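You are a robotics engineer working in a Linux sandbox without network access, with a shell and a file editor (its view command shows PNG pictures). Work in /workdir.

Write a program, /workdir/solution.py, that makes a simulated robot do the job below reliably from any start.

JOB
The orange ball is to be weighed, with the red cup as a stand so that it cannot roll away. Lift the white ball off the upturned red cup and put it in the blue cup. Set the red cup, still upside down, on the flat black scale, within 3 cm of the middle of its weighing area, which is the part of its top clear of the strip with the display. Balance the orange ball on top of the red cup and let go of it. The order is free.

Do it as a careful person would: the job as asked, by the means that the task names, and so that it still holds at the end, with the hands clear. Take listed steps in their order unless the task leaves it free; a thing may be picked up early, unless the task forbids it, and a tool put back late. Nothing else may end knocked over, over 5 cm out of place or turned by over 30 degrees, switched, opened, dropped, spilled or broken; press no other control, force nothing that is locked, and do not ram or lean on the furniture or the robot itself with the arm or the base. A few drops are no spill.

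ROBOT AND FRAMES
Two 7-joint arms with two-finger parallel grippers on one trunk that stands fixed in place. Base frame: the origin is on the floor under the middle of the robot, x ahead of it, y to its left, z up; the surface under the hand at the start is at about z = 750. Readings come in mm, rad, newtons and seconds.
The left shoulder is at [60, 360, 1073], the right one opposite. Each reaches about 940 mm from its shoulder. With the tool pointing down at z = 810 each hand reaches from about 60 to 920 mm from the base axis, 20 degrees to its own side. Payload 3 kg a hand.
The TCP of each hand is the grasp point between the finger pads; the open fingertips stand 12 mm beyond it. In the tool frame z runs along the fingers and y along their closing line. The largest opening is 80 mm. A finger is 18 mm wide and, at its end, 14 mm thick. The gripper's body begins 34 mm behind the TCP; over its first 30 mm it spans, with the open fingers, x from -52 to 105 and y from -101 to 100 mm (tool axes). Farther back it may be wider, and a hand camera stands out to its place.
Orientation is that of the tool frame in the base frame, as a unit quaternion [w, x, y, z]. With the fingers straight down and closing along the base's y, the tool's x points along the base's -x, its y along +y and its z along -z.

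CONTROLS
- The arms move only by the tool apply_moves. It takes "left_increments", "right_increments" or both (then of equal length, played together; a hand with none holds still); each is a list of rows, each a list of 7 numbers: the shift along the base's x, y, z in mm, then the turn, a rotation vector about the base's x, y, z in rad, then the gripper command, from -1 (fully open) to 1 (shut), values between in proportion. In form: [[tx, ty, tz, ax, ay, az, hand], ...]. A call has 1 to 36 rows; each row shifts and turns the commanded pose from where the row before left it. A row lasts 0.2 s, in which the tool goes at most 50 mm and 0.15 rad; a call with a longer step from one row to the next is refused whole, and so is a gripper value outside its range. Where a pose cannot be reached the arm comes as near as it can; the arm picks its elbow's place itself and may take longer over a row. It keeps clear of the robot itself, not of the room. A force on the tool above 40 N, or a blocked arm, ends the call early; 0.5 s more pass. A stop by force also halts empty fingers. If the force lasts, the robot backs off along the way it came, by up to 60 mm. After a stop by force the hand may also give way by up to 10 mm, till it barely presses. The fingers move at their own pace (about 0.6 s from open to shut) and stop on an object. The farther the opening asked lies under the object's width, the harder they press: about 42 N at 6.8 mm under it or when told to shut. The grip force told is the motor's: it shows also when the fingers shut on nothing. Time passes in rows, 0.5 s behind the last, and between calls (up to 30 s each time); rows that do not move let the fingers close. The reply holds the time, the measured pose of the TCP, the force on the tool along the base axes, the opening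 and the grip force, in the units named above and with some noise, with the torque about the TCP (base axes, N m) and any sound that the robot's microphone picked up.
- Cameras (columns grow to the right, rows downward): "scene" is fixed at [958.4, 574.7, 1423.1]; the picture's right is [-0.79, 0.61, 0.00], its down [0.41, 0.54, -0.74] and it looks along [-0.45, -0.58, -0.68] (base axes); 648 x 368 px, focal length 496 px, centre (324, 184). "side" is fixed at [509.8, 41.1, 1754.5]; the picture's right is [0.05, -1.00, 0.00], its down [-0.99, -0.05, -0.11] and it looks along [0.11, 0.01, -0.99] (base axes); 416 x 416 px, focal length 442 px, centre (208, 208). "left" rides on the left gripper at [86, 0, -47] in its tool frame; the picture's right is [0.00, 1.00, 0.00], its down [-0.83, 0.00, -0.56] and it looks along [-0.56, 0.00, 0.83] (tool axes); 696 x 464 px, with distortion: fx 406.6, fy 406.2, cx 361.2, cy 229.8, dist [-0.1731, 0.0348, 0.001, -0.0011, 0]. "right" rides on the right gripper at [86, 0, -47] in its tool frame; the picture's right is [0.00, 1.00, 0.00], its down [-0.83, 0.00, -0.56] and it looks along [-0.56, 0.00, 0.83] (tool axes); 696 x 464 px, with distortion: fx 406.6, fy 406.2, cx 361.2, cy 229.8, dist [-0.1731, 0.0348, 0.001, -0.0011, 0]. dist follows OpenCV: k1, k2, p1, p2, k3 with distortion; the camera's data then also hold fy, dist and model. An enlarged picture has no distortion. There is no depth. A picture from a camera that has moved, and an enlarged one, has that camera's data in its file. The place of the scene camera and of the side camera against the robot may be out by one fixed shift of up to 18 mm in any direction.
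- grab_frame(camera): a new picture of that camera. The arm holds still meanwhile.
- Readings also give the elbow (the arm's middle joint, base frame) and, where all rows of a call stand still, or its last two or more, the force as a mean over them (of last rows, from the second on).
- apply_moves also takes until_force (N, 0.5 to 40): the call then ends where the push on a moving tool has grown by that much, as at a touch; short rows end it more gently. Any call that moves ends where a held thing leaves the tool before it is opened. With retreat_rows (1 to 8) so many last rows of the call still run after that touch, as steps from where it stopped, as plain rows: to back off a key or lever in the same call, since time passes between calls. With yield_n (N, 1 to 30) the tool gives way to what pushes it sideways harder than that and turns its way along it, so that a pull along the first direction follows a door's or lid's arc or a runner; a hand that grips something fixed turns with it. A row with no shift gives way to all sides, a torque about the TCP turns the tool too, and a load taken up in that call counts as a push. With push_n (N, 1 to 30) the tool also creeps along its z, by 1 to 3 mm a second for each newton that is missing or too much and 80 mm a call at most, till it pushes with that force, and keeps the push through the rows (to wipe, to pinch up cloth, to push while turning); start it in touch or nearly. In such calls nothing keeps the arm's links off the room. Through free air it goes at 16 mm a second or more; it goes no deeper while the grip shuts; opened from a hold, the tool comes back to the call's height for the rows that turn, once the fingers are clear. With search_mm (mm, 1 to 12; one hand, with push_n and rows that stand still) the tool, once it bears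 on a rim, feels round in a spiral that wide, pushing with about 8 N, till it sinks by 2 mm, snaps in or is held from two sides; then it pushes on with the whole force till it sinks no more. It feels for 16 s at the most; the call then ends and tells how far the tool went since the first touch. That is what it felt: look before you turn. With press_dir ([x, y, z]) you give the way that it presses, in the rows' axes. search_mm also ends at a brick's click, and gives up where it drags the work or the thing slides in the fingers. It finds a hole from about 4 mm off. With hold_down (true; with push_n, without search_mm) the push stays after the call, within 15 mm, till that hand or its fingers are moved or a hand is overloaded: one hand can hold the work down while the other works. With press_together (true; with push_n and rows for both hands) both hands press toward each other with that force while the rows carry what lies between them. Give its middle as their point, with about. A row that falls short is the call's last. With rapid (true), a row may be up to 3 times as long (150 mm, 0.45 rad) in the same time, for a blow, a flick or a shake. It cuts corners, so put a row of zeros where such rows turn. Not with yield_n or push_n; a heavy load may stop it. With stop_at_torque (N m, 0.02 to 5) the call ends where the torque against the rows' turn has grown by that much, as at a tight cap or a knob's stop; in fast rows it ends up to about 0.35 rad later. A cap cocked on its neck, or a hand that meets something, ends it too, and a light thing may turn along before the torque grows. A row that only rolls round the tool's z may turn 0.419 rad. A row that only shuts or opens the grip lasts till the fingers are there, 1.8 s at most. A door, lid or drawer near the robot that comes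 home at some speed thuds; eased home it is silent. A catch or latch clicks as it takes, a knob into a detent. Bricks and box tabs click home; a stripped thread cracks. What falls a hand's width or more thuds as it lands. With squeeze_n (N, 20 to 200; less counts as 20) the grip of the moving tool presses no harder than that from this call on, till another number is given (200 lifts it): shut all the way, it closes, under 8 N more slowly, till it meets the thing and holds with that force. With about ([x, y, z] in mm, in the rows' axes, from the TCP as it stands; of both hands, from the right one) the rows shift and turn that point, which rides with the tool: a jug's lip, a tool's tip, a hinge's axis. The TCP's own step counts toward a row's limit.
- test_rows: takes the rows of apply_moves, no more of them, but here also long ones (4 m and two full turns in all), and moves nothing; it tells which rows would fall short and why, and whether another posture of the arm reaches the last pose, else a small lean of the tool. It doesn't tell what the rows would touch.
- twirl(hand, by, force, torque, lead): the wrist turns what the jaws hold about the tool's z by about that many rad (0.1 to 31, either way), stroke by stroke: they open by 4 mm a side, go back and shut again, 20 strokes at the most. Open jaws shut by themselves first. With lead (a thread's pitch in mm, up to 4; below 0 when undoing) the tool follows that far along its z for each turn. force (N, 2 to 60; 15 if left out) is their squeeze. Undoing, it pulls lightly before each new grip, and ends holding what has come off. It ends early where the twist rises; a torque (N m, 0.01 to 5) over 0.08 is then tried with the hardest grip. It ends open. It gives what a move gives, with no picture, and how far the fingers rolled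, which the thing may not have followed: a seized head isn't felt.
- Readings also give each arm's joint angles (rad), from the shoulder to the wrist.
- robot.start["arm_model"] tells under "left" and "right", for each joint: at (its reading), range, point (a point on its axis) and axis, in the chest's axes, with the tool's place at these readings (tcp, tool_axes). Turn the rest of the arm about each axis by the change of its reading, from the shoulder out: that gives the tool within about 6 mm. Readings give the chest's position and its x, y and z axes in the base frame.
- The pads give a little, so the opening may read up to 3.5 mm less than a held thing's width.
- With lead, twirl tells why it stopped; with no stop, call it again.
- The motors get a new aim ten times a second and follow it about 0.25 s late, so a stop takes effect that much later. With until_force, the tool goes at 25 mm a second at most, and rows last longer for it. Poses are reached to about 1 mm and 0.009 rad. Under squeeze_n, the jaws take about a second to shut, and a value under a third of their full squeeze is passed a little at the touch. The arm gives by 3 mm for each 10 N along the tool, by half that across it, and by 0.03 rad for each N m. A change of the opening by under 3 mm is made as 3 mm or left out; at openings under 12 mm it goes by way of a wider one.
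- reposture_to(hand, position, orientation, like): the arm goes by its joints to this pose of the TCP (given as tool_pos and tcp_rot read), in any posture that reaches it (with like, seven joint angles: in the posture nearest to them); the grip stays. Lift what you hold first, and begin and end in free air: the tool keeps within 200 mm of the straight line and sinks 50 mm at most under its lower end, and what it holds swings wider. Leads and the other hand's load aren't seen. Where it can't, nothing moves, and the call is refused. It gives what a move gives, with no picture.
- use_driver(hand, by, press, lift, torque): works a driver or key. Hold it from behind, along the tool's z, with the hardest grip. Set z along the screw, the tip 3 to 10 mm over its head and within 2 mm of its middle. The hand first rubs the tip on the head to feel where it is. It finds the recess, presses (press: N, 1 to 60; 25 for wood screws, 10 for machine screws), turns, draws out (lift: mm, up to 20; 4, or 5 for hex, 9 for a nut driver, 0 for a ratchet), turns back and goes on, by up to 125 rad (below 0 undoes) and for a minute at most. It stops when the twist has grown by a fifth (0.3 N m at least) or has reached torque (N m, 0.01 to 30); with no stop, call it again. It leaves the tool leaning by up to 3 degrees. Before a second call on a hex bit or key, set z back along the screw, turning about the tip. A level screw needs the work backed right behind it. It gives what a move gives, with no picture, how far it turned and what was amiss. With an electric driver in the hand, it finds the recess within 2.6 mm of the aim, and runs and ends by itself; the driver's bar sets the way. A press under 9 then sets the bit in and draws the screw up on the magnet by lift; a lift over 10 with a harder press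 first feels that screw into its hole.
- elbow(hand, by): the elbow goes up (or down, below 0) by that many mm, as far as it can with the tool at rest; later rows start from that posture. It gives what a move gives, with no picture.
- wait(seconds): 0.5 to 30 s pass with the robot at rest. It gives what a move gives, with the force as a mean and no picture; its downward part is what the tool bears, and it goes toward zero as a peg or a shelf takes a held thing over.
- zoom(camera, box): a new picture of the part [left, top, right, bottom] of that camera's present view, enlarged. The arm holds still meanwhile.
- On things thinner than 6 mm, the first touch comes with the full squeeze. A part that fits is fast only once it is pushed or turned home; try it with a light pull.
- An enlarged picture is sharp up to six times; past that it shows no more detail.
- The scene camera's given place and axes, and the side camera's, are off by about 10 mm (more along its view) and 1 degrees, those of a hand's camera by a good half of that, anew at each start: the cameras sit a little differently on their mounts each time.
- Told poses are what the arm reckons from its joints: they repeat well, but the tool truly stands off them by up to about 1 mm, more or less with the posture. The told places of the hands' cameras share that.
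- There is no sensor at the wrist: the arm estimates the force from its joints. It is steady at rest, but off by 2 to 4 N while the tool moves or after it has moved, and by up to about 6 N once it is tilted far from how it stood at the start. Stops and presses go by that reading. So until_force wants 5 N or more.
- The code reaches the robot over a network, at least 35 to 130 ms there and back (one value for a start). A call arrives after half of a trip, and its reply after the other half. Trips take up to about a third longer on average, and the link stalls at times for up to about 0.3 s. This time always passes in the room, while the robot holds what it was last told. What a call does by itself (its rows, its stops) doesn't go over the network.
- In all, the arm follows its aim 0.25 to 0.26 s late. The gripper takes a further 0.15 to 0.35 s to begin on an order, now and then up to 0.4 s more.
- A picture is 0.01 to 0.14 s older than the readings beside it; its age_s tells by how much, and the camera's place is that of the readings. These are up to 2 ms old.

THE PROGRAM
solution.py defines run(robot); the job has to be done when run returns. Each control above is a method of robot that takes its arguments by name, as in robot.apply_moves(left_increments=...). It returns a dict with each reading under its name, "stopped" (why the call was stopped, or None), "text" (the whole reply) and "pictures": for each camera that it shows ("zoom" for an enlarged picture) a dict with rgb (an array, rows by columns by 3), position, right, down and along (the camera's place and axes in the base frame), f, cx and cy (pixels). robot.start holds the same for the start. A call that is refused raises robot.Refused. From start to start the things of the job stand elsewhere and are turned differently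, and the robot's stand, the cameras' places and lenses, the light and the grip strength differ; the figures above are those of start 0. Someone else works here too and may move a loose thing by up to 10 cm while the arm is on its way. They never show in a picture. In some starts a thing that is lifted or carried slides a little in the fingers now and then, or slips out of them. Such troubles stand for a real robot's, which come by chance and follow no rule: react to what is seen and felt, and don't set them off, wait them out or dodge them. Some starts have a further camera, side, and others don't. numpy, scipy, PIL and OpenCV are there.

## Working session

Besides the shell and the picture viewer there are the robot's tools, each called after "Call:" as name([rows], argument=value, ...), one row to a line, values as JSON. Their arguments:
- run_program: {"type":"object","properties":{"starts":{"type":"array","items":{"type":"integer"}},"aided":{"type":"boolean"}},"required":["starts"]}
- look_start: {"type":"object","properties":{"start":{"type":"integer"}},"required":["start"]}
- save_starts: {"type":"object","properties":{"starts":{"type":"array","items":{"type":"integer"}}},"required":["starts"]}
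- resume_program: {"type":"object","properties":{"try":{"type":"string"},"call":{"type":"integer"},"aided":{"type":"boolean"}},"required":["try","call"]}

Start 0 reads:
time_s: 0.0
left_tool_pos: [522.0, 328.4, 1108.1]
left_tcp_rot: [0.0, 0.0, 1.0, 0.0]
left_contact_force: [0.0, 0.0, 0.0]
left_wrist_torque: [0.0, 0.0, 0.0]
left_grip_width: 80.0
left_grasp_force: 0.0
left_joint angles: [-0.019, -0.283, 0.08, 2.281, 0.024, 1.143, 0.049]
left_elbow: [51.0, 352.9, 1399.2]
right_tool_pos: [529.2, -143.3, 1026.5]
right_tcp_rot: [0.0, 0.001, 1.0, 0.0]
right_contact_force: [0.0, 0.0, 0.0]
right_wrist_torque: [0.0, 0.0, 0.0]
right_grip_width: 80.0
right_grasp_force: 0.1
right_joint angles: [0.358, -0.04, 0.075, 2.239, 0.003, 0.942, 0.431]
right_elbow: [122.8, -330.0, 1391.8]
chest position: [-0.1, 0.0, 1073.0]
chest axes: [[1.0, -0.0002, 0.0], [0.0002, 1.0, 0.0], [0.0, 0.0, 1.0]]
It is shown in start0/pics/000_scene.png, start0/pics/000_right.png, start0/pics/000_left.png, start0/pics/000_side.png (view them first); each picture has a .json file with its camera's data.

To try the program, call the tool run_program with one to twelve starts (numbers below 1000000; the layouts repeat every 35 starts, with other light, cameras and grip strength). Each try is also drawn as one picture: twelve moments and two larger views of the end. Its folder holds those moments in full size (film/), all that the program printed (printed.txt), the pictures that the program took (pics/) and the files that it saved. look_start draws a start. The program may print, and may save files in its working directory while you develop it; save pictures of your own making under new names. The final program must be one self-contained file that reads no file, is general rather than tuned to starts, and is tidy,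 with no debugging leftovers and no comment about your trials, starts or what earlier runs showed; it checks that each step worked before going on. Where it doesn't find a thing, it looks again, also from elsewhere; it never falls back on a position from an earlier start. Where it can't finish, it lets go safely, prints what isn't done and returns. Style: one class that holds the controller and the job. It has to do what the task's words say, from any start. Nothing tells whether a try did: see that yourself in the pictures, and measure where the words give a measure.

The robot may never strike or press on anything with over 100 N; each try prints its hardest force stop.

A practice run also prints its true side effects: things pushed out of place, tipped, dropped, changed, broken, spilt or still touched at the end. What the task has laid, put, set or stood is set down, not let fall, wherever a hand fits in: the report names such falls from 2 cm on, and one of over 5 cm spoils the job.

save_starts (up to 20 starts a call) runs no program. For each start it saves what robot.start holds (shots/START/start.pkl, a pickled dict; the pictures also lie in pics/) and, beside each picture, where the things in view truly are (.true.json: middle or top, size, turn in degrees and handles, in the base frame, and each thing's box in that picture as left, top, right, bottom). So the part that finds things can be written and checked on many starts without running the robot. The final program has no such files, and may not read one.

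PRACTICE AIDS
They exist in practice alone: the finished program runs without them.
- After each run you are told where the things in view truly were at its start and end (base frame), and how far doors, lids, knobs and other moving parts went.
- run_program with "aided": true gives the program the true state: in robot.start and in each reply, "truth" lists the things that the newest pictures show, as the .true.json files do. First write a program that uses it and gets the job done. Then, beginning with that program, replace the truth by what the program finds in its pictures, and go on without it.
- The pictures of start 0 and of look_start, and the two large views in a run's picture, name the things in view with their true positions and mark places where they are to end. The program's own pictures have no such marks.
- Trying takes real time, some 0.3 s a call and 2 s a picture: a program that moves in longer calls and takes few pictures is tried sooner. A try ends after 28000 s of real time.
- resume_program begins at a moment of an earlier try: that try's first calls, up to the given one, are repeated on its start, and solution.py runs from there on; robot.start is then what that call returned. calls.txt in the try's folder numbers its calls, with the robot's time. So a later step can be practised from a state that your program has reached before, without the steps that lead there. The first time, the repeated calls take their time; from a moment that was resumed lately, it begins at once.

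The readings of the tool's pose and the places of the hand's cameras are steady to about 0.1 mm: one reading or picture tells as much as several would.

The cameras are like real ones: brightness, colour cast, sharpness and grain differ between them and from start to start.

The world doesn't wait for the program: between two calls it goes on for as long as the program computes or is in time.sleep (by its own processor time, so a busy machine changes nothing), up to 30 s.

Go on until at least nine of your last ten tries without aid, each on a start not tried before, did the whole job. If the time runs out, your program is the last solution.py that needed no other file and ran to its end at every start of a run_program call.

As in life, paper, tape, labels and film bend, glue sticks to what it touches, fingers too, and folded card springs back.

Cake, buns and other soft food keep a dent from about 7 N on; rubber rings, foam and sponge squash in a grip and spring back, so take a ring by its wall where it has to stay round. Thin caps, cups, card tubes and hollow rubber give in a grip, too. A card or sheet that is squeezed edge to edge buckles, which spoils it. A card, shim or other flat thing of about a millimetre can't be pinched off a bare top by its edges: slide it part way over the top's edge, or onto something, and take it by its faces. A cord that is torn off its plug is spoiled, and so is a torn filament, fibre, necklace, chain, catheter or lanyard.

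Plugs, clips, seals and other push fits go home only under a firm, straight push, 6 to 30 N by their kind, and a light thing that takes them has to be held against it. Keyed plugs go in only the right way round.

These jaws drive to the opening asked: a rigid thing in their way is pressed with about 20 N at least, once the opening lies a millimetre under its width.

```bash
cd /workdir; ls -laR . | head -50; cat start0/pics/*.json
```

```text
.:
total 16
drwxr-xr-x  4 agent agent 4096 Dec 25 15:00 .
drwxr-xr-x 22 root  root  4096 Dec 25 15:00 ..
drwxr-xr-x  2 agent agent 4096 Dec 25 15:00 pics
drwxr-xr-x  3 agent agent 4096 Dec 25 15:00 start0

./pics:
total 8
drwxr-xr-x 2 agent agent 4096 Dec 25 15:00 .
drwxr-xr-x 4 agent agent 4096 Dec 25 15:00 ..

./start0:
total 12
drwxr-xr-x 3 agent agent 4096 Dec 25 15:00 .
drwxr-xr-x 4 agent agent 4096 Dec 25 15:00 ..
drwxr-xr-x 2 agent agent 4096 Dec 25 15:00 pics

./start0/pics:
total 1456
drwxr-xr-x 2 agent agent   4096 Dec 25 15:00 .
drwxr-xr-x 3 agent agent   4096 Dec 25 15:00 ..
-rw-r--r-- 1 agent agent    272 Jan  1  1970 000_left.json
-rw-r--r-- 1 agent agent 435551 Jan  1  1970 000_left.png
-rw-r--r-- 1 agent agent    271 Jan  1  1970 000_right.json
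-rw-r--r-- 1 agent agent 411009 Jan  1  1970 000_right.png
-rw-r--r-- 1 agent agent    196 Jan  1  1970 000_scene.json
-rw-r--r-- 1 agent agent 348597 Jan  1  1970 000_scene.png
-rw-r--r-- 1 agent agent    193 Jan  1  1970 000_side.json
-rw-r--r-- 1 agent agent 261442 Jan  1  1970 000_side.png
{"position": [436.2, 327.7, 1155.1], "right": [0.0004, 1.0, -0.0009], "down": [0.8275, 0.0002, 0.5613], "along": [0.5613, -0.0009, -0.8275], "f": 406.6, "cx": 361.2, "cy": 229.8, "fy": 406.2, "dist": [-0.1731, 0.0348, 0.001, -0.0011, 0], "model": "radial", "age_s": 0.032}{"position": [442.8, -143.5, 1074.1], "right": [0.0006, 1.0, -0.0011], "down": [0.8272, 0.0001, 0.562], "along": [0.562, -0.0013, -0.8272], "f": 406.6, "cx": 361.2, "cy": 229.8, "fy": 406.2, "dist": [-0.1731, 0.0348, 0.001, -0.0011, 0], "model": "radial", "age_s": 0.041}{"position": [958.4, 574.7, 1423.1], "right": [-0.7918, 0.6108, 0.0], "down": [0.4138, 0.5364, -0.7355], "along": [-0.4493, -0.5824, -0.6775], "f": 495.8, "cx": 324.0, "cy": 184.0, "age_s": 0.022}{"position": [509.8, 41.1, 1754.5], "right": [0.053, -0.9986, 0.0], "down": [-0.9921, -0.0526, -0.1135], "along": [0.1133, 0.006, -0.9935], "f": 441.6, "cx": 208.0, "cy": 208.0, "age_s": 0.036}
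```

View /workdir/start0/pics/000_scene.png

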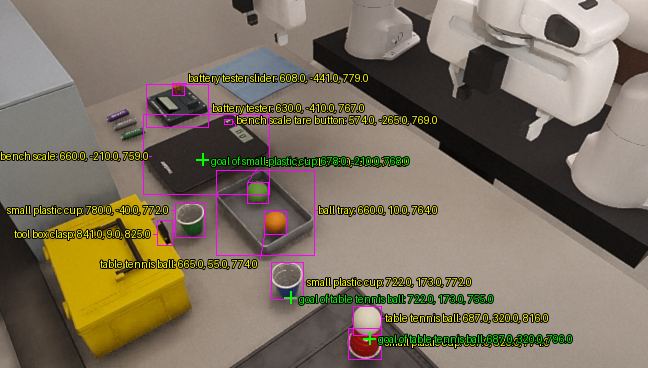

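View /workdir/start0/pics/000_right.png

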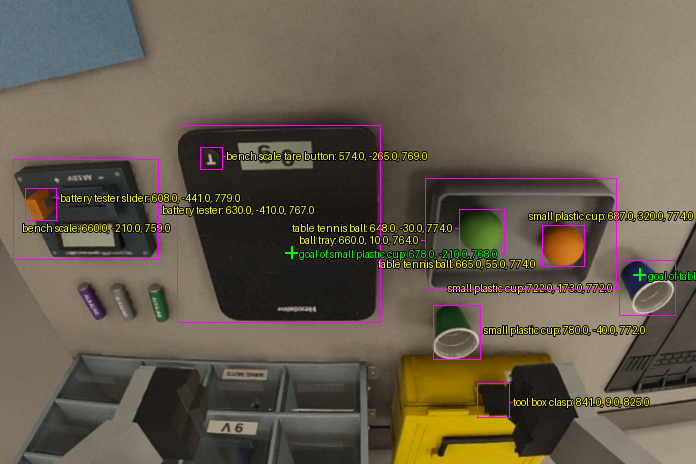

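View /workdir/start0/pics/000_left.png

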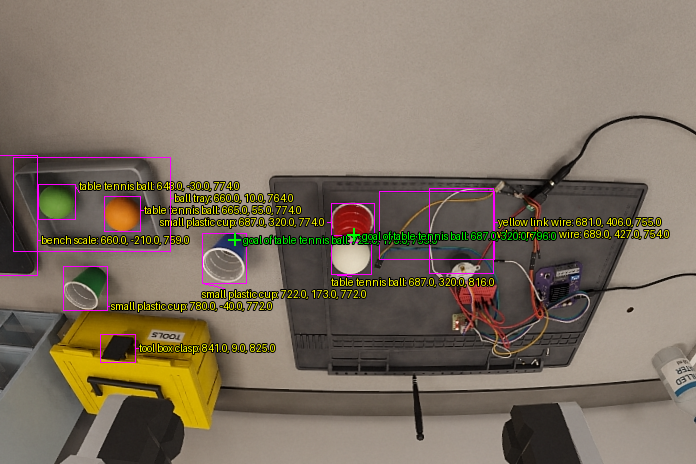

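View /workdir/start0/pics/000_side.png

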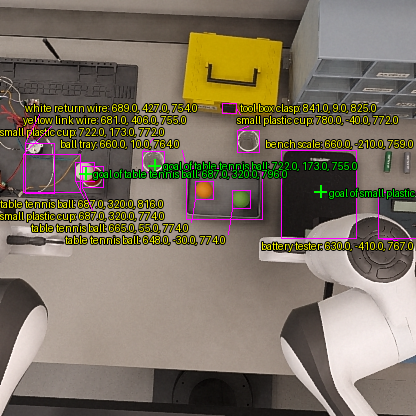

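Call:
save_starts(starts=[0,1,2,3,4,5,6,7,8,9,10,11,12,13,14,15,16,17,18,19])

```text
shots/0: start.pkl, pics/000_scene.true.json, pics/000_right.true.json, pics/000_left.true.json, pics/000_side.true.json
shots/1: start.pkl, pics/000_scene.true.json, pics/000_right.true.json, pics/000_left.true.json, pics/000_side.true.json
shots/2: start.pkl, pics/000_scene.true.json, pics/000_right.true.json, pics/000_left.true.json, pics/000_side.true.json
shots/3: start.pkl, pics/000_scene.true.json, pics/000_right.true.json, pics/000_left.true.json, pics/000_side.true.json
shots/4: start.pkl, pics/000_scene.true.json, pics/000_right.true.json, pics/000_left.true.json, pics/000_side.true.json
shots/5: start.pkl, pics/000_scene.true.json, pics/000_right.true.json, pics/000_left.true.json, pics/000_side.true.json
shots/6: start.pkl, pics/000_scene.true.json, pics/000_right.true.json, pics/000_left.true.json, pics/000_side.true.json
shots/7: start.pkl, pics/000_scene.true.json, pics/000_right.true.json, pics/000_left.true.json, pics/000_side.true.json
shots/8: start.pkl, pics/000_scene.true.json, pics/000_right.true.json, pics/000_left.true.json, pics/000_side.true.json
shots/9: start.pkl, pics/000_scene.true.json, pics/000_right.true.json, pics/000_left.true.json, pics/000_side.true.json
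shots/10: start.pkl, pics/000_scene.true.json, pics/000_right.true.json, pics/000_left.true.json, pics/000_side.true.json
shots/11: start.pkl, pics/000_scene.true.json, pics/000_right.true.json, pics/000_left.true.json, pics/000_side.true.json
shots/12: start.pkl, pics/000_scene.true.json, pics/000_right.true.json, pics/000_left.true.json, pics/000_side.true.json
shots/13: start.pkl, pics/000_scene.true.json, pics/000_right.true.json, pics/000_left.true.json, pics/000_side.true.json
shots/14: start.pkl, pics/000_scene.true.json, pics/000_right.true.json, pics/000_left.true.json, pics/000_side.true.json
shots/15: start.pkl, pics/000_scene.true.json, pics/000_right.true.json, pics/000_left.true.json, pics/000_side.true.json
shots/16: start.pkl, pics/000_scene.true.json, pics/000_right.true.json, pics/000_left.true.json, pics/000_side.true.json
shots/17: start.pkl, pics/000_scene.true.json, pics/000_right.true.json, pics/000_left.true.json, pics/000_side.true.json
shots/18: start.pkl, pics/000_scene.true.json, pics/000_right.true.json, pics/000_left.true.json, pics/000_side.true.json
shots/19: start.pkl, pics/000_scene.true.json, pics/000_right.true.json, pics/000_left.true.json, pics/000_side.true.json
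```

```bash
cd /workdir; ls; ls shots | head -30; ls -R shots/0; nproc; free -g; python3 -c "import cv2, scipy, numpy, sys; print(cv2.__version__, scipy.__version__, numpy.__version__, sys.version)"
```

```text
pics
shots
start0
0
1
10
11
12
13
14
15
16
17
18
19
2
3
4
5
6
7
8
9
shots/0:
pics
start.pkl

shots/0/pics:
000_left.json
000_left.png
000_left.true.json
000_right.json
000_right.png
000_right.true.json
000_scene.json
000_scene.png
000_scene.true.json
000_side.json
000_side.png
000_side.true.json
2
               total        used        free      shared  buff/cache   available
Mem:               3           0           3           0           0           3
Swap:              0           0           0
4.12.0 1.16.1 2.3.5 3.13.15 (main, Aug  5 2026, 12:25:43) [GCC 15.3.0]
```

Call:
save_starts(starts=[20,21,22,23,24,25,26,27,28,29,30,31,32,33,34])

```text
shots/20: start.pkl, pics/000_scene.true.json, pics/000_right.true.json, pics/000_left.true.json, pics/000_side.true.json
shots/21: start.pkl, pics/000_scene.true.json, pics/000_right.true.json, pics/000_left.true.json, pics/000_side.true.json
shots/22: start.pkl, pics/000_scene.true.json, pics/000_right.true.json, pics/000_left.true.json, pics/000_side.true.json
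shots/23: start.pkl, pics/000_scene.true.json, pics/000_right.true.json, pics/000_left.true.json, pics/000_side.true.json
shots/24: start.pkl, pics/000_scene.true.json, pics/000_right.true.json, pics/000_left.true.json, pics/000_side.true.json
shots/25: start.pkl, pics/000_scene.true.json, pics/000_right.true.json, pics/000_left.true.json, pics/000_side.true.json
shots/26: start.pkl, pics/000_scene.true.json, pics/000_right.true.json, pics/000_left.true.json, pics/000_side.true.json
shots/27: start.pkl, pics/000_scene.true.json, pics/000_right.true.json, pics/000_left.true.json, pics/000_side.true.json
shots/28: start.pkl, pics/000_scene.true.json, pics/000_right.true.json, pics/000_left.true.json, pics/000_side.true.json
shots/29: start.pkl, pics/000_scene.true.json, pics/000_right.true.json, pics/000_left.true.json, pics/000_side.true.json
shots/30: start.pkl, pics/000_scene.true.json, pics/000_right.true.json, pics/000_left.true.json, pics/000_side.true.json
shots/31: start.pkl, pics/000_scene.true.json, pics/000_right.true.json, pics/000_left.true.json, pics/000_side.true.json
shots/32: start.pkl, pics/000_scene.true.json, pics/000_right.true.json, pics/000_left.true.json, pics/000_side.true.json
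shots/33: start.pkl, pics/000_scene.true.json, pics/000_right.true.json, pics/000_left.true.json, pics/000_side.true.json
shots/34: start.pkl, pics/000_scene.true.json, pics/000_right.true.json, pics/000_left.true.json, pics/000_side.true.json
```

```bash
cd /workdir; cat shots/0/pics/000_right.true.json; echo; python3 -c "
import pickle
d=pickle.load(open('shots/0/start.pkl','rb'))
for k,v in d.items():
    if k=='pictures':
        for c,p in v.items(): print(c,{a:(b.shape if hasattr(b,'shape') and a=='rgb' else b) for a,b in p.items()})
    else: print(k,repr(v))
"
```

```text
{"time_s": 0.0, "things": [{"name": "table tennis ball", "centre": [687.0, 320.0, 816.0], "size": [40.0, 40.0, 40.0], "yaw": -90.0, "tilt": 0, "foot_top_z": [796.0, 836.0]}, {"name": "small plastic cup", "centre": [722.0, 173.0, 772.0], "size": [50.0, 50.0, 45.0], "yaw": -49.0, "tilt": 0, "foot_top_z": [750.0, 795.0], "box": [619, 260, 675, 315]}, {"name": "small plastic cup", "centre": [687.0, 320.0, 774.0], "size": [50.0, 50.0, 45.0], "yaw": -90.0, "tilt": 180, "foot_top_z": [752.0, 797.0], "box": [725, 234, 739, 266]}, {"name": "bench scale pan", "top": [678.0, -210.0, 768.0], "size": [146.0, 140.0], "yaw": -90.0}, {"name": "table tennis ball", "centre": [665.0, 55.0, 774.0], "size": [40.0, 40.0, 40.0], "yaw": -90.0, "tilt": 0, "foot_top_z": [754.0, 794.0], "box": [542, 225, 584, 266]}, {"name": "upturned red cup", "top": [687.0, 320.0, 796.0], "size": [24.0, 24.0], "yaw": -90.0}, {"name": "bench scale tare button", "centre": [574.0, -265.0, 769.0], "handles": [[574.0, -265.0, 771.0]], "moves": "slides", "axis": [0.0, 0.0, -1.0], "now": -0.0, "shut_open": [0.0, 2.0], "box": [200, 147, 222, 169]}, {"name": "table tennis ball", "centre": [648.0, -30.0, 774.0], "size": [40.0, 40.0, 40.0], "yaw":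 -90.0, "tilt": 0, "foot_top_z": [754.0, 794.0], "box": [459, 209, 504, 253]}, {"name": "bench scale", "centre": [660.0, -210.0, 759.0], "size": [170.0, 220.0, 18.0], "yaw": -90.0, "tilt": 0, "foot_top_z": [750.0, 768.0], "box": [177, 125, 380, 322]}, {"name": "ball tray", "centre": [660.0, 10.0, 764.0], "size": [170.0, 110.0, 28.0], "yaw": -90.0, "tilt": 0, "foot_top_z": [750.0, 778.0], "box": [425, 178, 616, 289]}, {"name": "small plastic cup", "centre": [780.0, -40.0, 772.0], "size": [50.0, 50.0, 45.0], "yaw": -90.0, "tilt": 0, "foot_top_z": [750.0, 795.0], "box": [433, 305, 480, 359]}, {"name": "battery tester", "centre": [630.0, -410.0, 767.0], "size": [120.0, 100.0, 35.0], "yaw": -90.0, "tilt": 0, "foot_top_z": [750.0, 785.0], "box": [13, 159, 158, 259]}, {"name": "yellow link wire", "centre": [681.0, 406.0, 755.0], "corners": [[741.0, 352.0, 753.0], [643.0, 476.0, 758.0], [643.0, 476.0, 758.0], [741.0, 352.0, 753.0]], "top_z": 759.0}, {"name": "battery tester slider", "centre": [608.0, -441.0, 779.0], "handles": [[608.0, -441.0, 784.0]], "moves": "slides", "axis": [0.0, 1.0, 0.0], "now": -0.0, "shut_open": [0.0, 12.0], "box": [25, 188, 56, 220]}, {"name": "tool box clasp", "centre": [841.0, 9.0, 825.0], "handles": [[839.0, 9.0, 844.0]], "moves": "turns", "axis": [-0.06, -1.0, 0.0], "pivot": [849.0, 8.0, 810.0], "now": 0.0, "shut_open": [0.0, 80.0], "box": [477, 383, 509, 417]}, {"name": "white return wire", "centre": [689.0, 427.0, 754.0], "corners": [[763.0, 424.0, 753.0], [644.0, 476.0, 753.0], [646.0, 441.0, 753.0], [760.0, 421.0, 753.0]], "top_z": 755.0}]}
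stopped None
text 'time_s: 0.0\nleft_tool_pos: [522.0, 328.4, 1108.1]\nleft_tcp_rot: [0.0, 0.0, 1.0, 0.0]\nleft_contact_force: [0.0, 0.0, 0.0]\nleft_wrist_torque: [0.0, 0.0, 0.0]\nleft_grip_width: 80.0\nleft_grasp_force: 0.0\nleft_joint angles: [-0.019, -0.283, 0.08, 2.281, 0.024, 1.143, 0.049]\nleft_elbow: [51.0, 352.9, 1399.2]\nright_tool_pos: [529.2, -143.3, 1026.5]\nright_tcp_rot: [0.0, 0.001, 1.0, 0.0]\nright_contact_force: [0.0, 0.0, 0.0]\nright_wrist_torque: [0.0, 0.0, 0.0]\nright_grip_width: 80.0\nright_grasp_force: 0.1\nright_joint angles: [0.358, -0.04, 0.075, 2.239, 0.003, 0.942, 0.431]\nright_elbow: [122.8, -330.0, 1391.8]\nchest position: [-0.1, 0.0, 1073.0]\nchest axes: [[1.0, -0.0002, 0.0], [0.0002, 1.0, 0.0], [0.0, 0.0, 1.0]]'
time_s 0.0
left_tool_pos [522.0, 328.4, 1108.1]
left_tcp_rot [0.0, 0.0, 1.0, 0.0]
left_contact_force [0.0, 0.0, 0.0]
left_wrist_torque [0.0, 0.0, 0.0]
left_grip_width 80.0
left_grasp_force 0.0
left_joint angles [-0.019, -0.283, 0.08, 2.281, 0.024, 1.143, 0.049]
left_elbow [51.0, 352.9, 1399.2]
right_tool_pos [529.2, -143.3, 1026.5]
right_tcp_rot [0.0, 0.001, 1.0, 0.0]
right_contact_force [0.0, 0.0, 0.0]
right_wrist_torque [0.0, 0.0, 0.0]
right_grip_width 80.0
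right_grasp_force 0.1
right_joint angles [0.358, -0.04, 0.075, 2.239, 0.003, 0.942, 0.431]
right_elbow [122.8, -330.0, 1391.8]
chest position [-0.1, 0.0, 1073.0]
chest axes [[1.0, -0.0002, 0.0], [0.0002, 1.0, 0.0], [0.0, 0.0, 1.0]]
scene {'position': array([ 958.4,  574.7, 1423.1]), 'right': array([-0.7918,  0.6108,  0.    ]), 'down': array([ 0.4138,  0.5364, -0.7355]), 'along': array([-0.4493, -0.5824, -0.6775]), 'f': 495.8, 'cx': 324.0, 'cy': 184.0, 'age_s': 0.022, 'rgb': (368, 648, 3)}
right {'position': array([ 442.8, -143.5, 1074.1]), 'right': array([ 6.0e-04,  1.0e+00, -1.1e-03]), 'down': array([8.272e-01, 1.000e-04, 5.620e-01]), 'along': array([ 0.562 , -0.0013, -0.8272]), 'f': 406.6, 'cx': 361.2, 'cy': 229.8, 'fy': 406.2, 'dist': array([-0.1731,  0.0348,  0.001 , -0.0011,  0.    ]), 'model': 'radial', 'age_s': 0.041, 'rgb': (464, 696, 3)}
left {'position': array([ 436.2,  327.7, 1155.1]), 'right': array([ 4.e-04,  1.e+00, -9.e-04]), 'down': array([8.275e-01, 2.000e-04, 5.613e-01]), 'along': array([ 0.5613, -0.0009, -0.8275]), 'f': 406.6, 'cx': 361.2, 'cy': 229.8, 'fy': 406.2, 'dist': array([-0.1731,  0.0348,  0.001 , -0.0011,  0.    ]), 'model': 'radial', 'age_s': 0.032, 'rgb': (464, 696, 3)}
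side {'position': array([ 509.8,   41.1, 1754.5]), 'right': array([ 0.053 , -0.9986,  0.    ]), 'down': array([-0.9921, -0.0526, -0.1135]), 'along': array([ 0.1133,  0.006 , -0.9935]), 'f': 441.6, 'cx': 208.0, 'cy': 208.0, 'age_s': 0.036, 'rgb': (416, 416, 3)}
arm_model {'left': {'at': [-0.0185, -0.28205, 0.07994, 2.28027, 0.02478, 1.14302, 0.048], 'range': [[-2.86234, 2.86234], [-1.72788, 1.72788], [-2.86234, 2.86234], [0.10472, 3.03687], [-2.86234, 2.86234], [-0.57596, 3.12414], [-3.64774, 2.07694]], 'point': [[60.0, 360.0, 0.0], [60.0, 360.0, 0.0], [-28.0, 358.4, 303.5], [51.1, 353.2, 326.4], [434.2, 332.8, 242.0], [434.2, 332.8, 242.0], [522.0, 328.5, 135.0]], 'axis': [[0.0, 0.0, -1.0], [-0.0185, 0.9998, 0.0], [0.2783, 0.0052, -0.9605], [0.0583, 0.9981, 0.0223], [-0.9087, 0.0438, 0.4152], [0.048, 0.9988, -0.0003], [0.0004, 0.0003, 1.0]], 'slides': [False, False, False, False, False, False, False], 'tcp': [522.0, 328.5, 35.0], 'tool_axes': [[-1.0, 0.0, 0.0004], [0.0, 1.0, -0.0003], [-0.0004, -0.0003, -1.0]]}, 'right': {'at': [0.35814, -0.04084, 0.07453, 2.23926, 0.00314, 0.94283, 0.43162], 'range': [[-2.86234, 2.86234], [-1.72788, 1.72788], [-2.86234, 2.86234], [0.10472, 3.03687], [-2.86234, 2.86234], [-0.57596, 3.12414], [-3.64774, 2.07694]], 'point': [[60.0, -360.0, 0.0], [60.0, -360.0, 0.0], [47.9, -364.5, 315.7], [122.7, -330.0, 319.1], [449.1, -179.8, 160.4], [449.1, -179.8, 160.4], [529.1, -143.1, 53.4]], 'axis': [[0.0, 0.0, 1.0], [-0.3506, 0.9365, 0.0], [-0.0383, -0.0143, 0.9992], [-0.4193, 0.9078, -0.003], [0.7356, 0.3377, -0.5873], [-0.4176, 0.9086, -0.0005], [0.0005, -0.0003, -1.0]], 'slides': [False, False, False, False, False, False, False], 'tcp': [529.1, -143.1, -46.6], 'tool_axes': [[-1.0, 0.0008, -0.0005], [0.0008, 1.0, -0.0003], [0.0005, -0.0003, -1.0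]]}}
```

```bash
cd /workdir; cat > tab.py <<'E'
import json,glob,pickle
for s in range(35):
    th={}
    cams=[]
    for f in sorted(glob.glob(f'shots/{s}/pics/*.true.json')):
        cams.append(f.split('_')[-1].split('.')[0])
        for t in json.load(open(f))['things']:
            p=t.get('centre',t.get('top'))
            th[(t['name'],tuple(p))]=t
    d=pickle.load(open(f'shots/{s}/start.pkl','rb'))
    print('==',s,cams,d['left_tool_pos'],d['right_tool_pos'], d['chest position'])
    o=[]
    for (n,p),t in sorted(th.items()):
        if any(k in n for k in ('ball','cup','bench scale')) and 'tare' not in n:
            print('   ',n,p,t.get('size'),t.get('yaw'),t.get('tilt'),t.get('foot_top_z'))
        else: o.append(f"{n}{[int(x) for x in p]}{t.get('foot_top_z','')}")
    #print('     other:',o)
E
python3 tab.py | head -150
```

```text
== 0 ['left', 'right', 'scene', 'side'] [522.0, 328.4, 1108.1] [529.2, -143.3, 1026.5] [-0.1, 0.0, 1073.0]
    ball tray (660.0, 10.0, 764.0) [170.0, 110.0, 28.0] -90.0 0 [750.0, 778.0]
    bench scale (660.0, -210.0, 759.0) [170.0, 220.0, 18.0] -90.0 0 [750.0, 768.0]
    bench scale pan (678.0, -210.0, 768.0) [146.0, 140.0] -90.0 None None
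    small plastic cup (687.0, 320.0, 774.0) [50.0, 50.0, 45.0] -90.0 180 [752.0, 797.0]
    small plastic cup (722.0, 173.0, 772.0) [50.0, 50.0, 45.0] -49.0 0 [750.0, 795.0]
    small plastic cup (780.0, -40.0, 772.0) [50.0, 50.0, 45.0] -90.0 0 [750.0, 795.0]
    table tennis ball (648.0, -30.0, 774.0) [40.0, 40.0, 40.0] -90.0 0 [754.0, 794.0]
    table tennis ball (665.0, 55.0, 774.0) [40.0, 40.0, 40.0] -90.0 0 [754.0, 794.0]
    table tennis ball (687.0, 320.0, 816.0) [40.0, 40.0, 40.0] -90.0 0 [796.0, 836.0]
    upturned red cup (687.0, 320.0, 796.0) [24.0, 24.0] -90.0 None None
== 1 ['left', 'right', 'scene', 'side'] [551.4, 326.6, 1073.7] [589.1, -215.3, 1087.5] [0.1, 0.1, 1073.0]
    bench scale (610.0, -260.0, 759.0) [170.0, 220.0, 18.0] -90.0 0 [750.0, 768.0]
    bench scale pan (628.0, -260.0, 768.0) [146.0, 140.0] -90.0 None None
    small plastic cup (637.0, 270.0, 774.0) [50.0, 50.0, 45.0] -90.0 180 [752.0, 797.0]
    small plastic cup (676.0, 92.0, 772.0) [50.0, 50.0, 45.0] -169.0 0 [750.0, 795.0]
    table tennis ball (598.0, -80.0, 774.0) [40.0, 40.0, 40.0] -90.0 0 [754.0, 794.0]
    table tennis ball (615.0, 5.0, 774.0) [40.0, 40.0, 40.0] -90.0 0 [754.0, 794.0]
    table tennis ball (637.0, 270.0, 816.0) [40.0, 40.0, 40.0] -90.0 0 [796.0, 836.0]
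    upturned red cup (637.0, 270.0, 796.0) [24.0, 24.0] -90.0 None None
== 2 ['left', 'right', 'scene', 'side'] [515.3, 357.9, 1094.6] [548.9, -110.3, 1100.3] [0.1, 0.0, 1072.8]
    ball tray (660.0, -40.0, 764.0) [170.0, 110.0, 28.0] -90.0 0 [750.0, 778.0]
    bench scale (660.0, -260.0, 759.0) [170.0, 220.0, 18.0] -90.0 0 [750.0, 768.0]
    bench scale pan (678.0, -260.0, 768.0) [146.0, 140.0] -90.0 None None
    small plastic cup (655.0, 96.0, 772.0) [50.0, 50.0, 45.0] 28.0 0 [750.0, 795.0]
    small plastic cup (687.0, 270.0, 774.0) [50.0, 50.0, 45.0] -90.0 180 [752.0, 797.0]
    table tennis ball (648.0, -80.0, 774.0) [40.0, 40.0, 40.0] -90.0 0 [754.0, 794.0]
    table tennis ball (665.0, 5.0, 774.0) [40.0, 40.0, 40.0] -90.0 0 [754.0, 794.0]
    table tennis ball (687.0, 270.0, 816.0) [40.0, 40.0, 40.0] -90.0 0 [796.0, 836.0]
    upturned red cup (687.0, 270.0, 796.0) [24.0, 24.0] -90.0 None None
== 3 ['left', 'right', 'scene', 'side'] [551.3, 271.4, 1110.6] [653.6, -215.2, 1031.5] [0.1, 0.1, 1072.9]
    bench scale (610.0, -260.0, 759.0) [170.0, 220.0, 18.0] -90.0 0 [750.0, 768.0]
    bench scale pan (628.0, -260.0, 768.0) [146.0, 140.0] -90.0 None None
    small plastic cup (594.0, 112.0, 772.0) [50.0, 50.0, 45.0] 117.0 0 [750.0, 795.0]
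    small plastic cup (637.0, 270.0, 774.0) [50.0, 50.0, 45.0] -90.0 180 [752.0, 797.0]
    small plastic cup (730.0, -90.0, 772.0) [50.0, 50.0, 45.0] -90.0 0 [750.0, 795.0]
    table tennis ball (598.0, -80.0, 774.0) [40.0, 40.0, 40.0] -90.0 0 [754.0, 794.0]
    table tennis ball (615.0, 5.0, 774.0) [40.0, 40.0, 40.0] -90.0 0 [754.0, 794.0]
    table tennis ball (637.0, 270.0, 816.0) [40.0, 40.0, 40.0] -90.0 0 [796.0, 836.0]
    upturned red cup (637.0, 270.0, 796.0) [24.0, 24.0] -90.0 None None
== 4 ['left', 'right', 'scene', 'side'] [597.9, 301.4, 1078.3] [579.4, -170.7, 1077.4] [-0.1, 0.1, 1072.8]
    ball tray (660.0, -40.0, 764.0) [170.0, 110.0, 28.0] -90.0 0 [750.0, 778.0]
    bench scale (660.0, -260.0, 759.0) [170.0, 220.0, 18.0] -90.0 0 [750.0, 768.0]
    bench scale pan (678.0, -260.0, 768.0) [146.0, 140.0] -90.0 None None
    small plastic cup (687.0, 270.0, 774.0) [50.0, 50.0, 45.0] -90.0 180 [752.0, 797.0]
    small plastic cup (767.0, 62.0, 772.0) [50.0, 50.0, 45.0] 156.0 0 [750.0, 795.0]
    table tennis ball (648.0, -80.0, 774.0) [40.0, 40.0, 40.0] -90.0 0 [754.0, 794.0]
    table tennis ball (665.0, 5.0, 774.0) [40.0, 40.0, 40.0] -90.0 0 [754.0, 794.0]
    table tennis ball (687.0, 270.0, 816.0) [40.0, 40.0, 40.0] -90.0 0 [796.0, 836.0]
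    upturned red cup (687.0, 270.0, 796.0) [24.0, 24.0] -90.0 None None
== 5 ['left', 'right', 'scene', 'side'] [527.6, 371.6, 1096.3] [562.6, -188.0, 1037.6] [0.0, 0.1, 1072.9]
    ball tray (660.0, -40.0, 764.0) [170.0, 110.0, 28.0] -90.0 0 [750.0, 778.0]
    bench scale (660.0, -260.0, 759.0) [170.0, 220.0, 18.0] -90.0 0 [750.0, 768.0]
    bench scale pan (678.0, -260.0, 768.0) [146.0, 140.0] -90.0 None None
    small plastic cup (619.0, 131.0, 772.0) [50.0, 50.0, 45.0] 138.0 0 [750.0, 795.0]
    small plastic cup (687.0, 270.0, 774.0) [50.0, 50.0, 45.0] -90.0 180 [752.0, 797.0]
    small plastic cup (780.0, -90.0, 772.0) [50.0, 50.0, 45.0] -90.0 0 [750.0, 795.0]
    table tennis ball (648.0, -80.0, 774.0) [40.0, 40.0, 40.0] -90.0 0 [754.0, 794.0]
    table tennis ball (665.0, 5.0, 774.0) [40.0, 40.0, 40.0] -90.0 0 [754.0, 794.0]
    table tennis ball (687.0, 270.0, 816.0) [40.0, 40.0, 40.0] -90.0 0 [796.0, 836.0]
    upturned red cup (687.0, 270.0, 796.0) [24.0, 24.0] -90.0 None None
== 6 ['left', 'right', 'scene', 'side'] [480.2, 214.0, 1028.3] [569.6, -271.0, 1075.8] [0.1, -0.1, 1072.9]
    bench scale (610.0, -260.0, 759.0) [170.0, 220.0, 18.0] -90.0 0 [750.0, 768.0]
    bench scale pan (628.0, -260.0, 768.0) [146.0, 140.0] -90.0 None None
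    small plastic cup (507.0, -57.0, 772.0) [50.0, 50.0, 45.0] 68.0 0 [750.0, 795.0]
    small plastic cup (637.0, 270.0, 774.0) [50.0, 50.0, 45.0] -90.0 180 [752.0, 797.0]
    table tennis ball (615.0, 5.0, 774.0) [40.0, 40.0, 40.0] -90.0 0 [754.0, 794.0]
    table tennis ball (637.0, 270.0, 816.0) [40.0, 40.0, 40.0] -90.0 0 [796.0, 836.0]
    upturned red cup (637.0, 270.0, 796.0) [24.0, 24.0] -90.0 None None
== 7 ['left', 'right', 'scene', 'side'] [430.2, 319.0, 1053.8] [481.1, -68.0, 1023.4] [-0.0, -0.1, 1073.0]
    ball tray (610.0, 10.0, 764.0) [170.0, 110.0, 28.0] -90.0 0 [750.0, 778.0]
    bench scale (610.0, -210.0, 759.0) [170.0, 220.0, 18.0] -90.0 0 [750.0, 768.0]
    bench scale pan (628.0, -210.0, 768.0) [146.0, 140.0] -90.0 None None
    small plastic cup (507.0, 51.0, 772.0) [50.0, 50.0, 45.0] 175.0 0 [750.0, 795.0]
    small plastic cup (637.0, 320.0, 774.0) [50.0, 50.0, 45.0] -90.0 180 [752.0, 797.0]
    small plastic cup (730.0, -40.0, 772.0) [50.0, 50.0, 45.0] -90.0 0 [750.0, 795.0]
    table tennis ball (598.0, -30.0, 774.0) [40.0, 40.0, 40.0] -90.0 0 [754.0, 794.0]
    table tennis ball (615.0, 55.0, 774.0) [40.0, 40.0, 40.0] -90.0 0 [754.0, 794.0]
    table tennis ball (637.0, 320.0, 816.0) [40.0, 40.0, 40.0] -90.0 0 [796.0, 836.0]
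    upturned red cup (637.0, 320.0, 796.0) [24.0, 24.0] -90.0 None None
== 8 ['left', 'right', 'scene', 'side'] [344.1, 669.1, 1013.1] [513.2, -194.3, 1038.4] [-0.1, -0.2, 1073.1]
    ball tray (660.0, -40.0, 764.0) [170.0, 110.0, 28.0] -90.0 0 [750.0, 778.0]
    bench scale (660.0, -260.0, 759.0) [170.0, 220.0, 18.0] -90.0 0 [750.0, 768.0]
    bench scale pan (678.0, -260.0, 768.0) [146.0, 140.0] -90.0 None None
    small plastic cup (687.0, 270.0, 774.0) [50.0, 50.0, 45.0] -90.0 180 [752.0, 797.0]
    small plastic cup (770.0, 25.0, 772.0) [50.0, 50.0, 45.0] -149.0 0 [750.0, 795.0]
    small plastic cup (780.0, -90.0, 772.0) [50.0, 50.0, 45.0] -90.0 0 [750.0, 795.0]
    table tennis ball (648.0, -80.0, 774.0) [40.0, 40.0, 40.0] -90.0 0 [754.0, 794.0]
    table tennis ball (665.0, 5.0, 774.0) [40.0, 40.0, 40.0] -90.0 0 [754.0, 794.0]
    table tennis ball (687.0, 270.0, 816.0) [40.0, 40.0, 40.0] -90.0 0 [796.0, 836.0]
    upturned red cup (687.0, 270.0, 796.0) [24.0, 24.0] -90.0 None None
== 9 ['left', 'right', 'scene', 'side'] [570.9, 308.3, 1087.7] [531.5, -191.4, 1055.8] [-0.1, -0.1, 1073.1]
    ball tray (610.0, -90.0, 764.0) [170.0, 110.0, 28.0] -90.0 0 [750.0, 778.0]
    bench scale (610.0, -310.0, 759.0) [170.0, 220.0, 18.0] -90.0 0 [750.0, 768.0]
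    bench scale pan (628.0, -310.0, 768.0) [146.0, 140.0] -90.0 None None
    small plastic cup (515.0, 29.0, 772.0) [50.0, 50.0, 45.0] -93.0 0 [750.0, 795.0]
    small plastic cup (637.0, 220.0, 774.0) [50.0, 50.0, 45.0] -90.0 180 [752.0, 797.0]
    table tennis ball (598.0, -130.0, 774.0) [40.0, 40.0, 40.0] -90.0 0 [754.0, 794.0]
    table tennis ball (615.0, -45.0, 774.0) [40.0, 40.0, 40.0] -90.0 0 [754.0, 794.0]
    table tennis ball (637.0, 220.0, 816.0) [40.0, 40.0, 40.0] -90.0 0 [796.0, 836.0]
    upturned red cup (637.0, 220.0, 796.0) [24.0, 24.0] -90.0 None None
== 10 ['left', 'right', 'scene', 'side'] [509.9, 345.2, 1043.0] [520.3, -82.7, 1029.8] [0.1, 0.1, 1073.1]
    ball tray (610.0, 10.0, 764.0) [170.0, 110.0, 28.0] -90.0 0 [750.0, 778.0]
    bench scale (610.0, -210.0, 759.0) [170.0, 220.0, 18.0] -90.0 0 [750.0, 768.0]
    bench scale pan (628.0, -210.0, 768.0) [146.0, 140.0] -90.0 None None
    small plastic cup (637.0, 320.0, 774.0) [50.0, 50.0, 45.0] -90.0 180 [752.0, 797.0]
    small plastic cup (672.0, 173.0, 772.0) [50.0, 50.0, 45.0] -35.0 0 [750.0, 795.0]
    small plastic cup (730.0, -40.0, 772.0) [50.0, 50.0, 45.0] -90.0 0 [750.0, 795.0]
    table tennis ball (598.0, -30.0, 774.0) [40.0, 40.0, 40.0] -90.0 0 [754.0, 794.0]
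    table tennis ball (615.0, 55.0, 774.0) [40.0, 40.0, 40.0] -90.0 0 [754.0, 794.0]
    table tennis ball (637.0, 320.0, 816.0) [40.0, 40.0, 40.0] -90.0 0 [796.0, 836.0]
    upturned red cup (637.0, 320.0, 796.0) [24.0, 24.0] -90.0 None None
== 11 ['left', 'right', 'scene', 'side'] [496.8, 396.5, 1008.2] [520.1, -157.4, 1019.1] [0.0, -0.1, 1072.9]
    bench scale (660.0, -210.0, 759.0) [170.0, 220.0, 18.0] -90.0 0 [750.0, 768.0]
    bench scale pan (678.0, -210.0, 768.0) [146.0, 140.0] -90.0 None None
    small plastic cup (687.0, 320.0, 774.0) [50.0, 50.0, 45.0] -90.0 180 [752.0, 797.0]
    small plastic cup (869.0, 161.0, 772.0) [50.0, 50.0, 45.0] 66.0 0 [750.0, 795.0]
    table tennis ball (648.0, -30.0, 774.0) [40.0, 40.0, 40.0] -90.0 0 [754.0, 794.0]
    table tennis ball (665.0, 55.0, 774.0) [40.0, 40.0, 40.0] -90.0 0 [754.0, 794.0]
    table tennis ball (687.0, 320.0, 816.0) [40.0, 40.0, 40.0] -90.0 0 [796.0, 836.0]
    upturned red cup (687.0, 320.0, 796.0) [24.0, 24.0] -90.0 None None
== 12 ['left', 'right', 'scene', 'side'] [569.4, 265.8, 1011.5] [610.0, -180.8, 1109.0] [-0.1, -0.0, 1073.0]
    bench scale pan (728.0, -310.0, 768.0) [146.0, 140.0] -90.0 None None
    small plastic cup (737.0, 220.0, 774.0) [50.0, 50.0, 45.0] -90.0 180 [752.0, 797.0]
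    small plastic cup (862.0, 60.0, 772.0) [50.0, 50.0, 45.0] -58.0 0 [750.0, 795.0]
    table tennis ball (715.0, -45.0, 774.0) [40.0, 40.0, 40.0] -90.0 0 [754.0, 794.0]
    table tennis ball (737.0, 220.0, 816.0) [40.0, 40.0, 40.0] -90.0 0 [796.0, 836.0]
    upturned red cup (737.0, 220.0, 796.0) [24.0, 24.0] -90.0 None None
== 13 ['left', 'right', 'scene', 'side'] [448.7, 309.8, 1115.1] [640.9, -131.7, 1065.7] [0.0, -0.1, 1073.0]
    ball tray (610.0, -40.0, 764.0) [170.0, 110.0, 28.0] -90.0 0 [750.0, 778.0]
    bench scale (610.0, -260.0, 759.0) [170.0, 220.0, 18.0] -90.0 0 [750.0, 768.0]
    bench scale pan (628.0, -260.0, 768.0) [146.0, 140.0] -90.0 None None
    small plastic cup (606.0, 108.0, 772.0) [50.0, 50.0, 45.0] -139.0 0 [750.0, 795.0]
    small plastic cup (637.0, 270.0, 774.0) [50.0, 50.0, 45.0] -90.0 180 [752.0, 797.0]
    small plastic cup (730.0, -90.0, 772.0) [50.0, 50.0, 45.0] -90.0 0 [750.0, 795.0]
    table tennis ball (598.0, -80.0, 774.0) [40.0, 40.0, 40.0] -90.0 0 [754.0, 794.0]
    table tennis ball (615.0, 5.0, 774.0) [40.0, 40.0, 40.0] -90.0 0 [754.0, 794.0]
    table tennis ball (637.0, 270.0, 816.0) [40.0, 40.0, 40.0] -90.0 0 [796.0, 836.0]
    upturned red cup (637.0, 270.0, 796.0) [24.0, 24.0] -90.0 None None
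== 14 ['left', 'right', 'scene', 'side'] [497.5, 392.7, 1049.7] [567.4, -163.7, 1031.0] [-0.1, 0.0, 1073.1]
    ball tray (710.0, 10.0, 764.0) [170.0, 110.0, 28.0] -90.0 0 [750.0, 778.0]
    bench scale (710.0, -210.0, 759.0) [170.0, 220.0, 18.0] -90.0 0 [750.0, 768.0]
    bench scale pan (728.0, -210.0, 768.0) [146.0, 140.0] -90.0 None None
    small plastic cup (737.0, 320.0, 774.0) [50.0, 50.0, 45.0] -90.0 180 [752.0, 797.0]
    small plastic cup (862.0, 160.0, 772.0) [50.0, 50.0, 45.0] 23.0 0 [750.0, 795.0]
    table tennis ball (698.0, -30.0, 774.0) [40.0, 40.0, 40.0] -90.0 0 [754.0, 794.0]
    table tennis ball (715.0, 55.0, 774.0) [40.0, 40.0, 40.0] -90.0 0 [754.0, 794.0]
    table tennis ball (737.0, 320.0, 816.0) [40.0, 40.0, 40.0] -90.0 0 [796.0, 836.0]
    upturned red cup (737.0, 320.0, 796.0) [24.0, 24.0] -90.0 None None
== 15 ['left', 'right', 'scene', 'side'] [542.0, 304.9, 1056.5] [663.5, -187.6, 1099.7] [0.0, -0.2, 1073.0]Traceback (most recent call last):
  File "/workdir/tab.py", line 15, in <module>
    print('   ',n,p,t.get('size'),t.get('yaw'),t.get('tilt'),t.get('foot_top_z'))
    ~~~~~^^^^^^^^^^^^^^^^^^^^^^^^^^^^^^^^^^^^^^^^^^^^^^^^^^^^^^^^^^^^^^^^^^^^^^^^
BrokenPipeError: [Errno 32] Broken pipe
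```

```bash
cd /workdir; mkdir -p my; cat > mont.py <<'E'
import pickle,sys,numpy as np,cv2
cam=sys.argv[1]; ss=list(range(int(sys.argv[2]),int(sys.argv[3]))); cols=int(sys.argv[4])
ims=[]
for s in ss:
    d=pickle.load(open(f'shots/{s}/start.pkl','rb'))
    im=d['pictures'][cam]['rgb'][:,:,::-1].copy()
    cv2.putText(im,str(s),(5,25),0,0.9,(0,255,255),2)
    ims.append(im)
h=max(i.shape[0] for i in ims);w=max(i.shape[1] for i in ims)
rows=(len(ims)+cols-1)//cols
M=np.zeros((rows*h,cols*w,3),np.uint8)
for k,i in enumerate(ims):
    M[k//cols*h:k//cols*h+i.shape[0],k%cols*w:k%cols*w+i.shape[1]]=i
cv2.imwrite(f'my/m_{cam}_{ss[0]}.png',M)
E
python3 mont.py scene 0 12 3; python3 mont.py scene 12 24 3; python3 mont.py scene 24 35 3; python3 mont.py side 0 12 4
```

```text
(no output)
```

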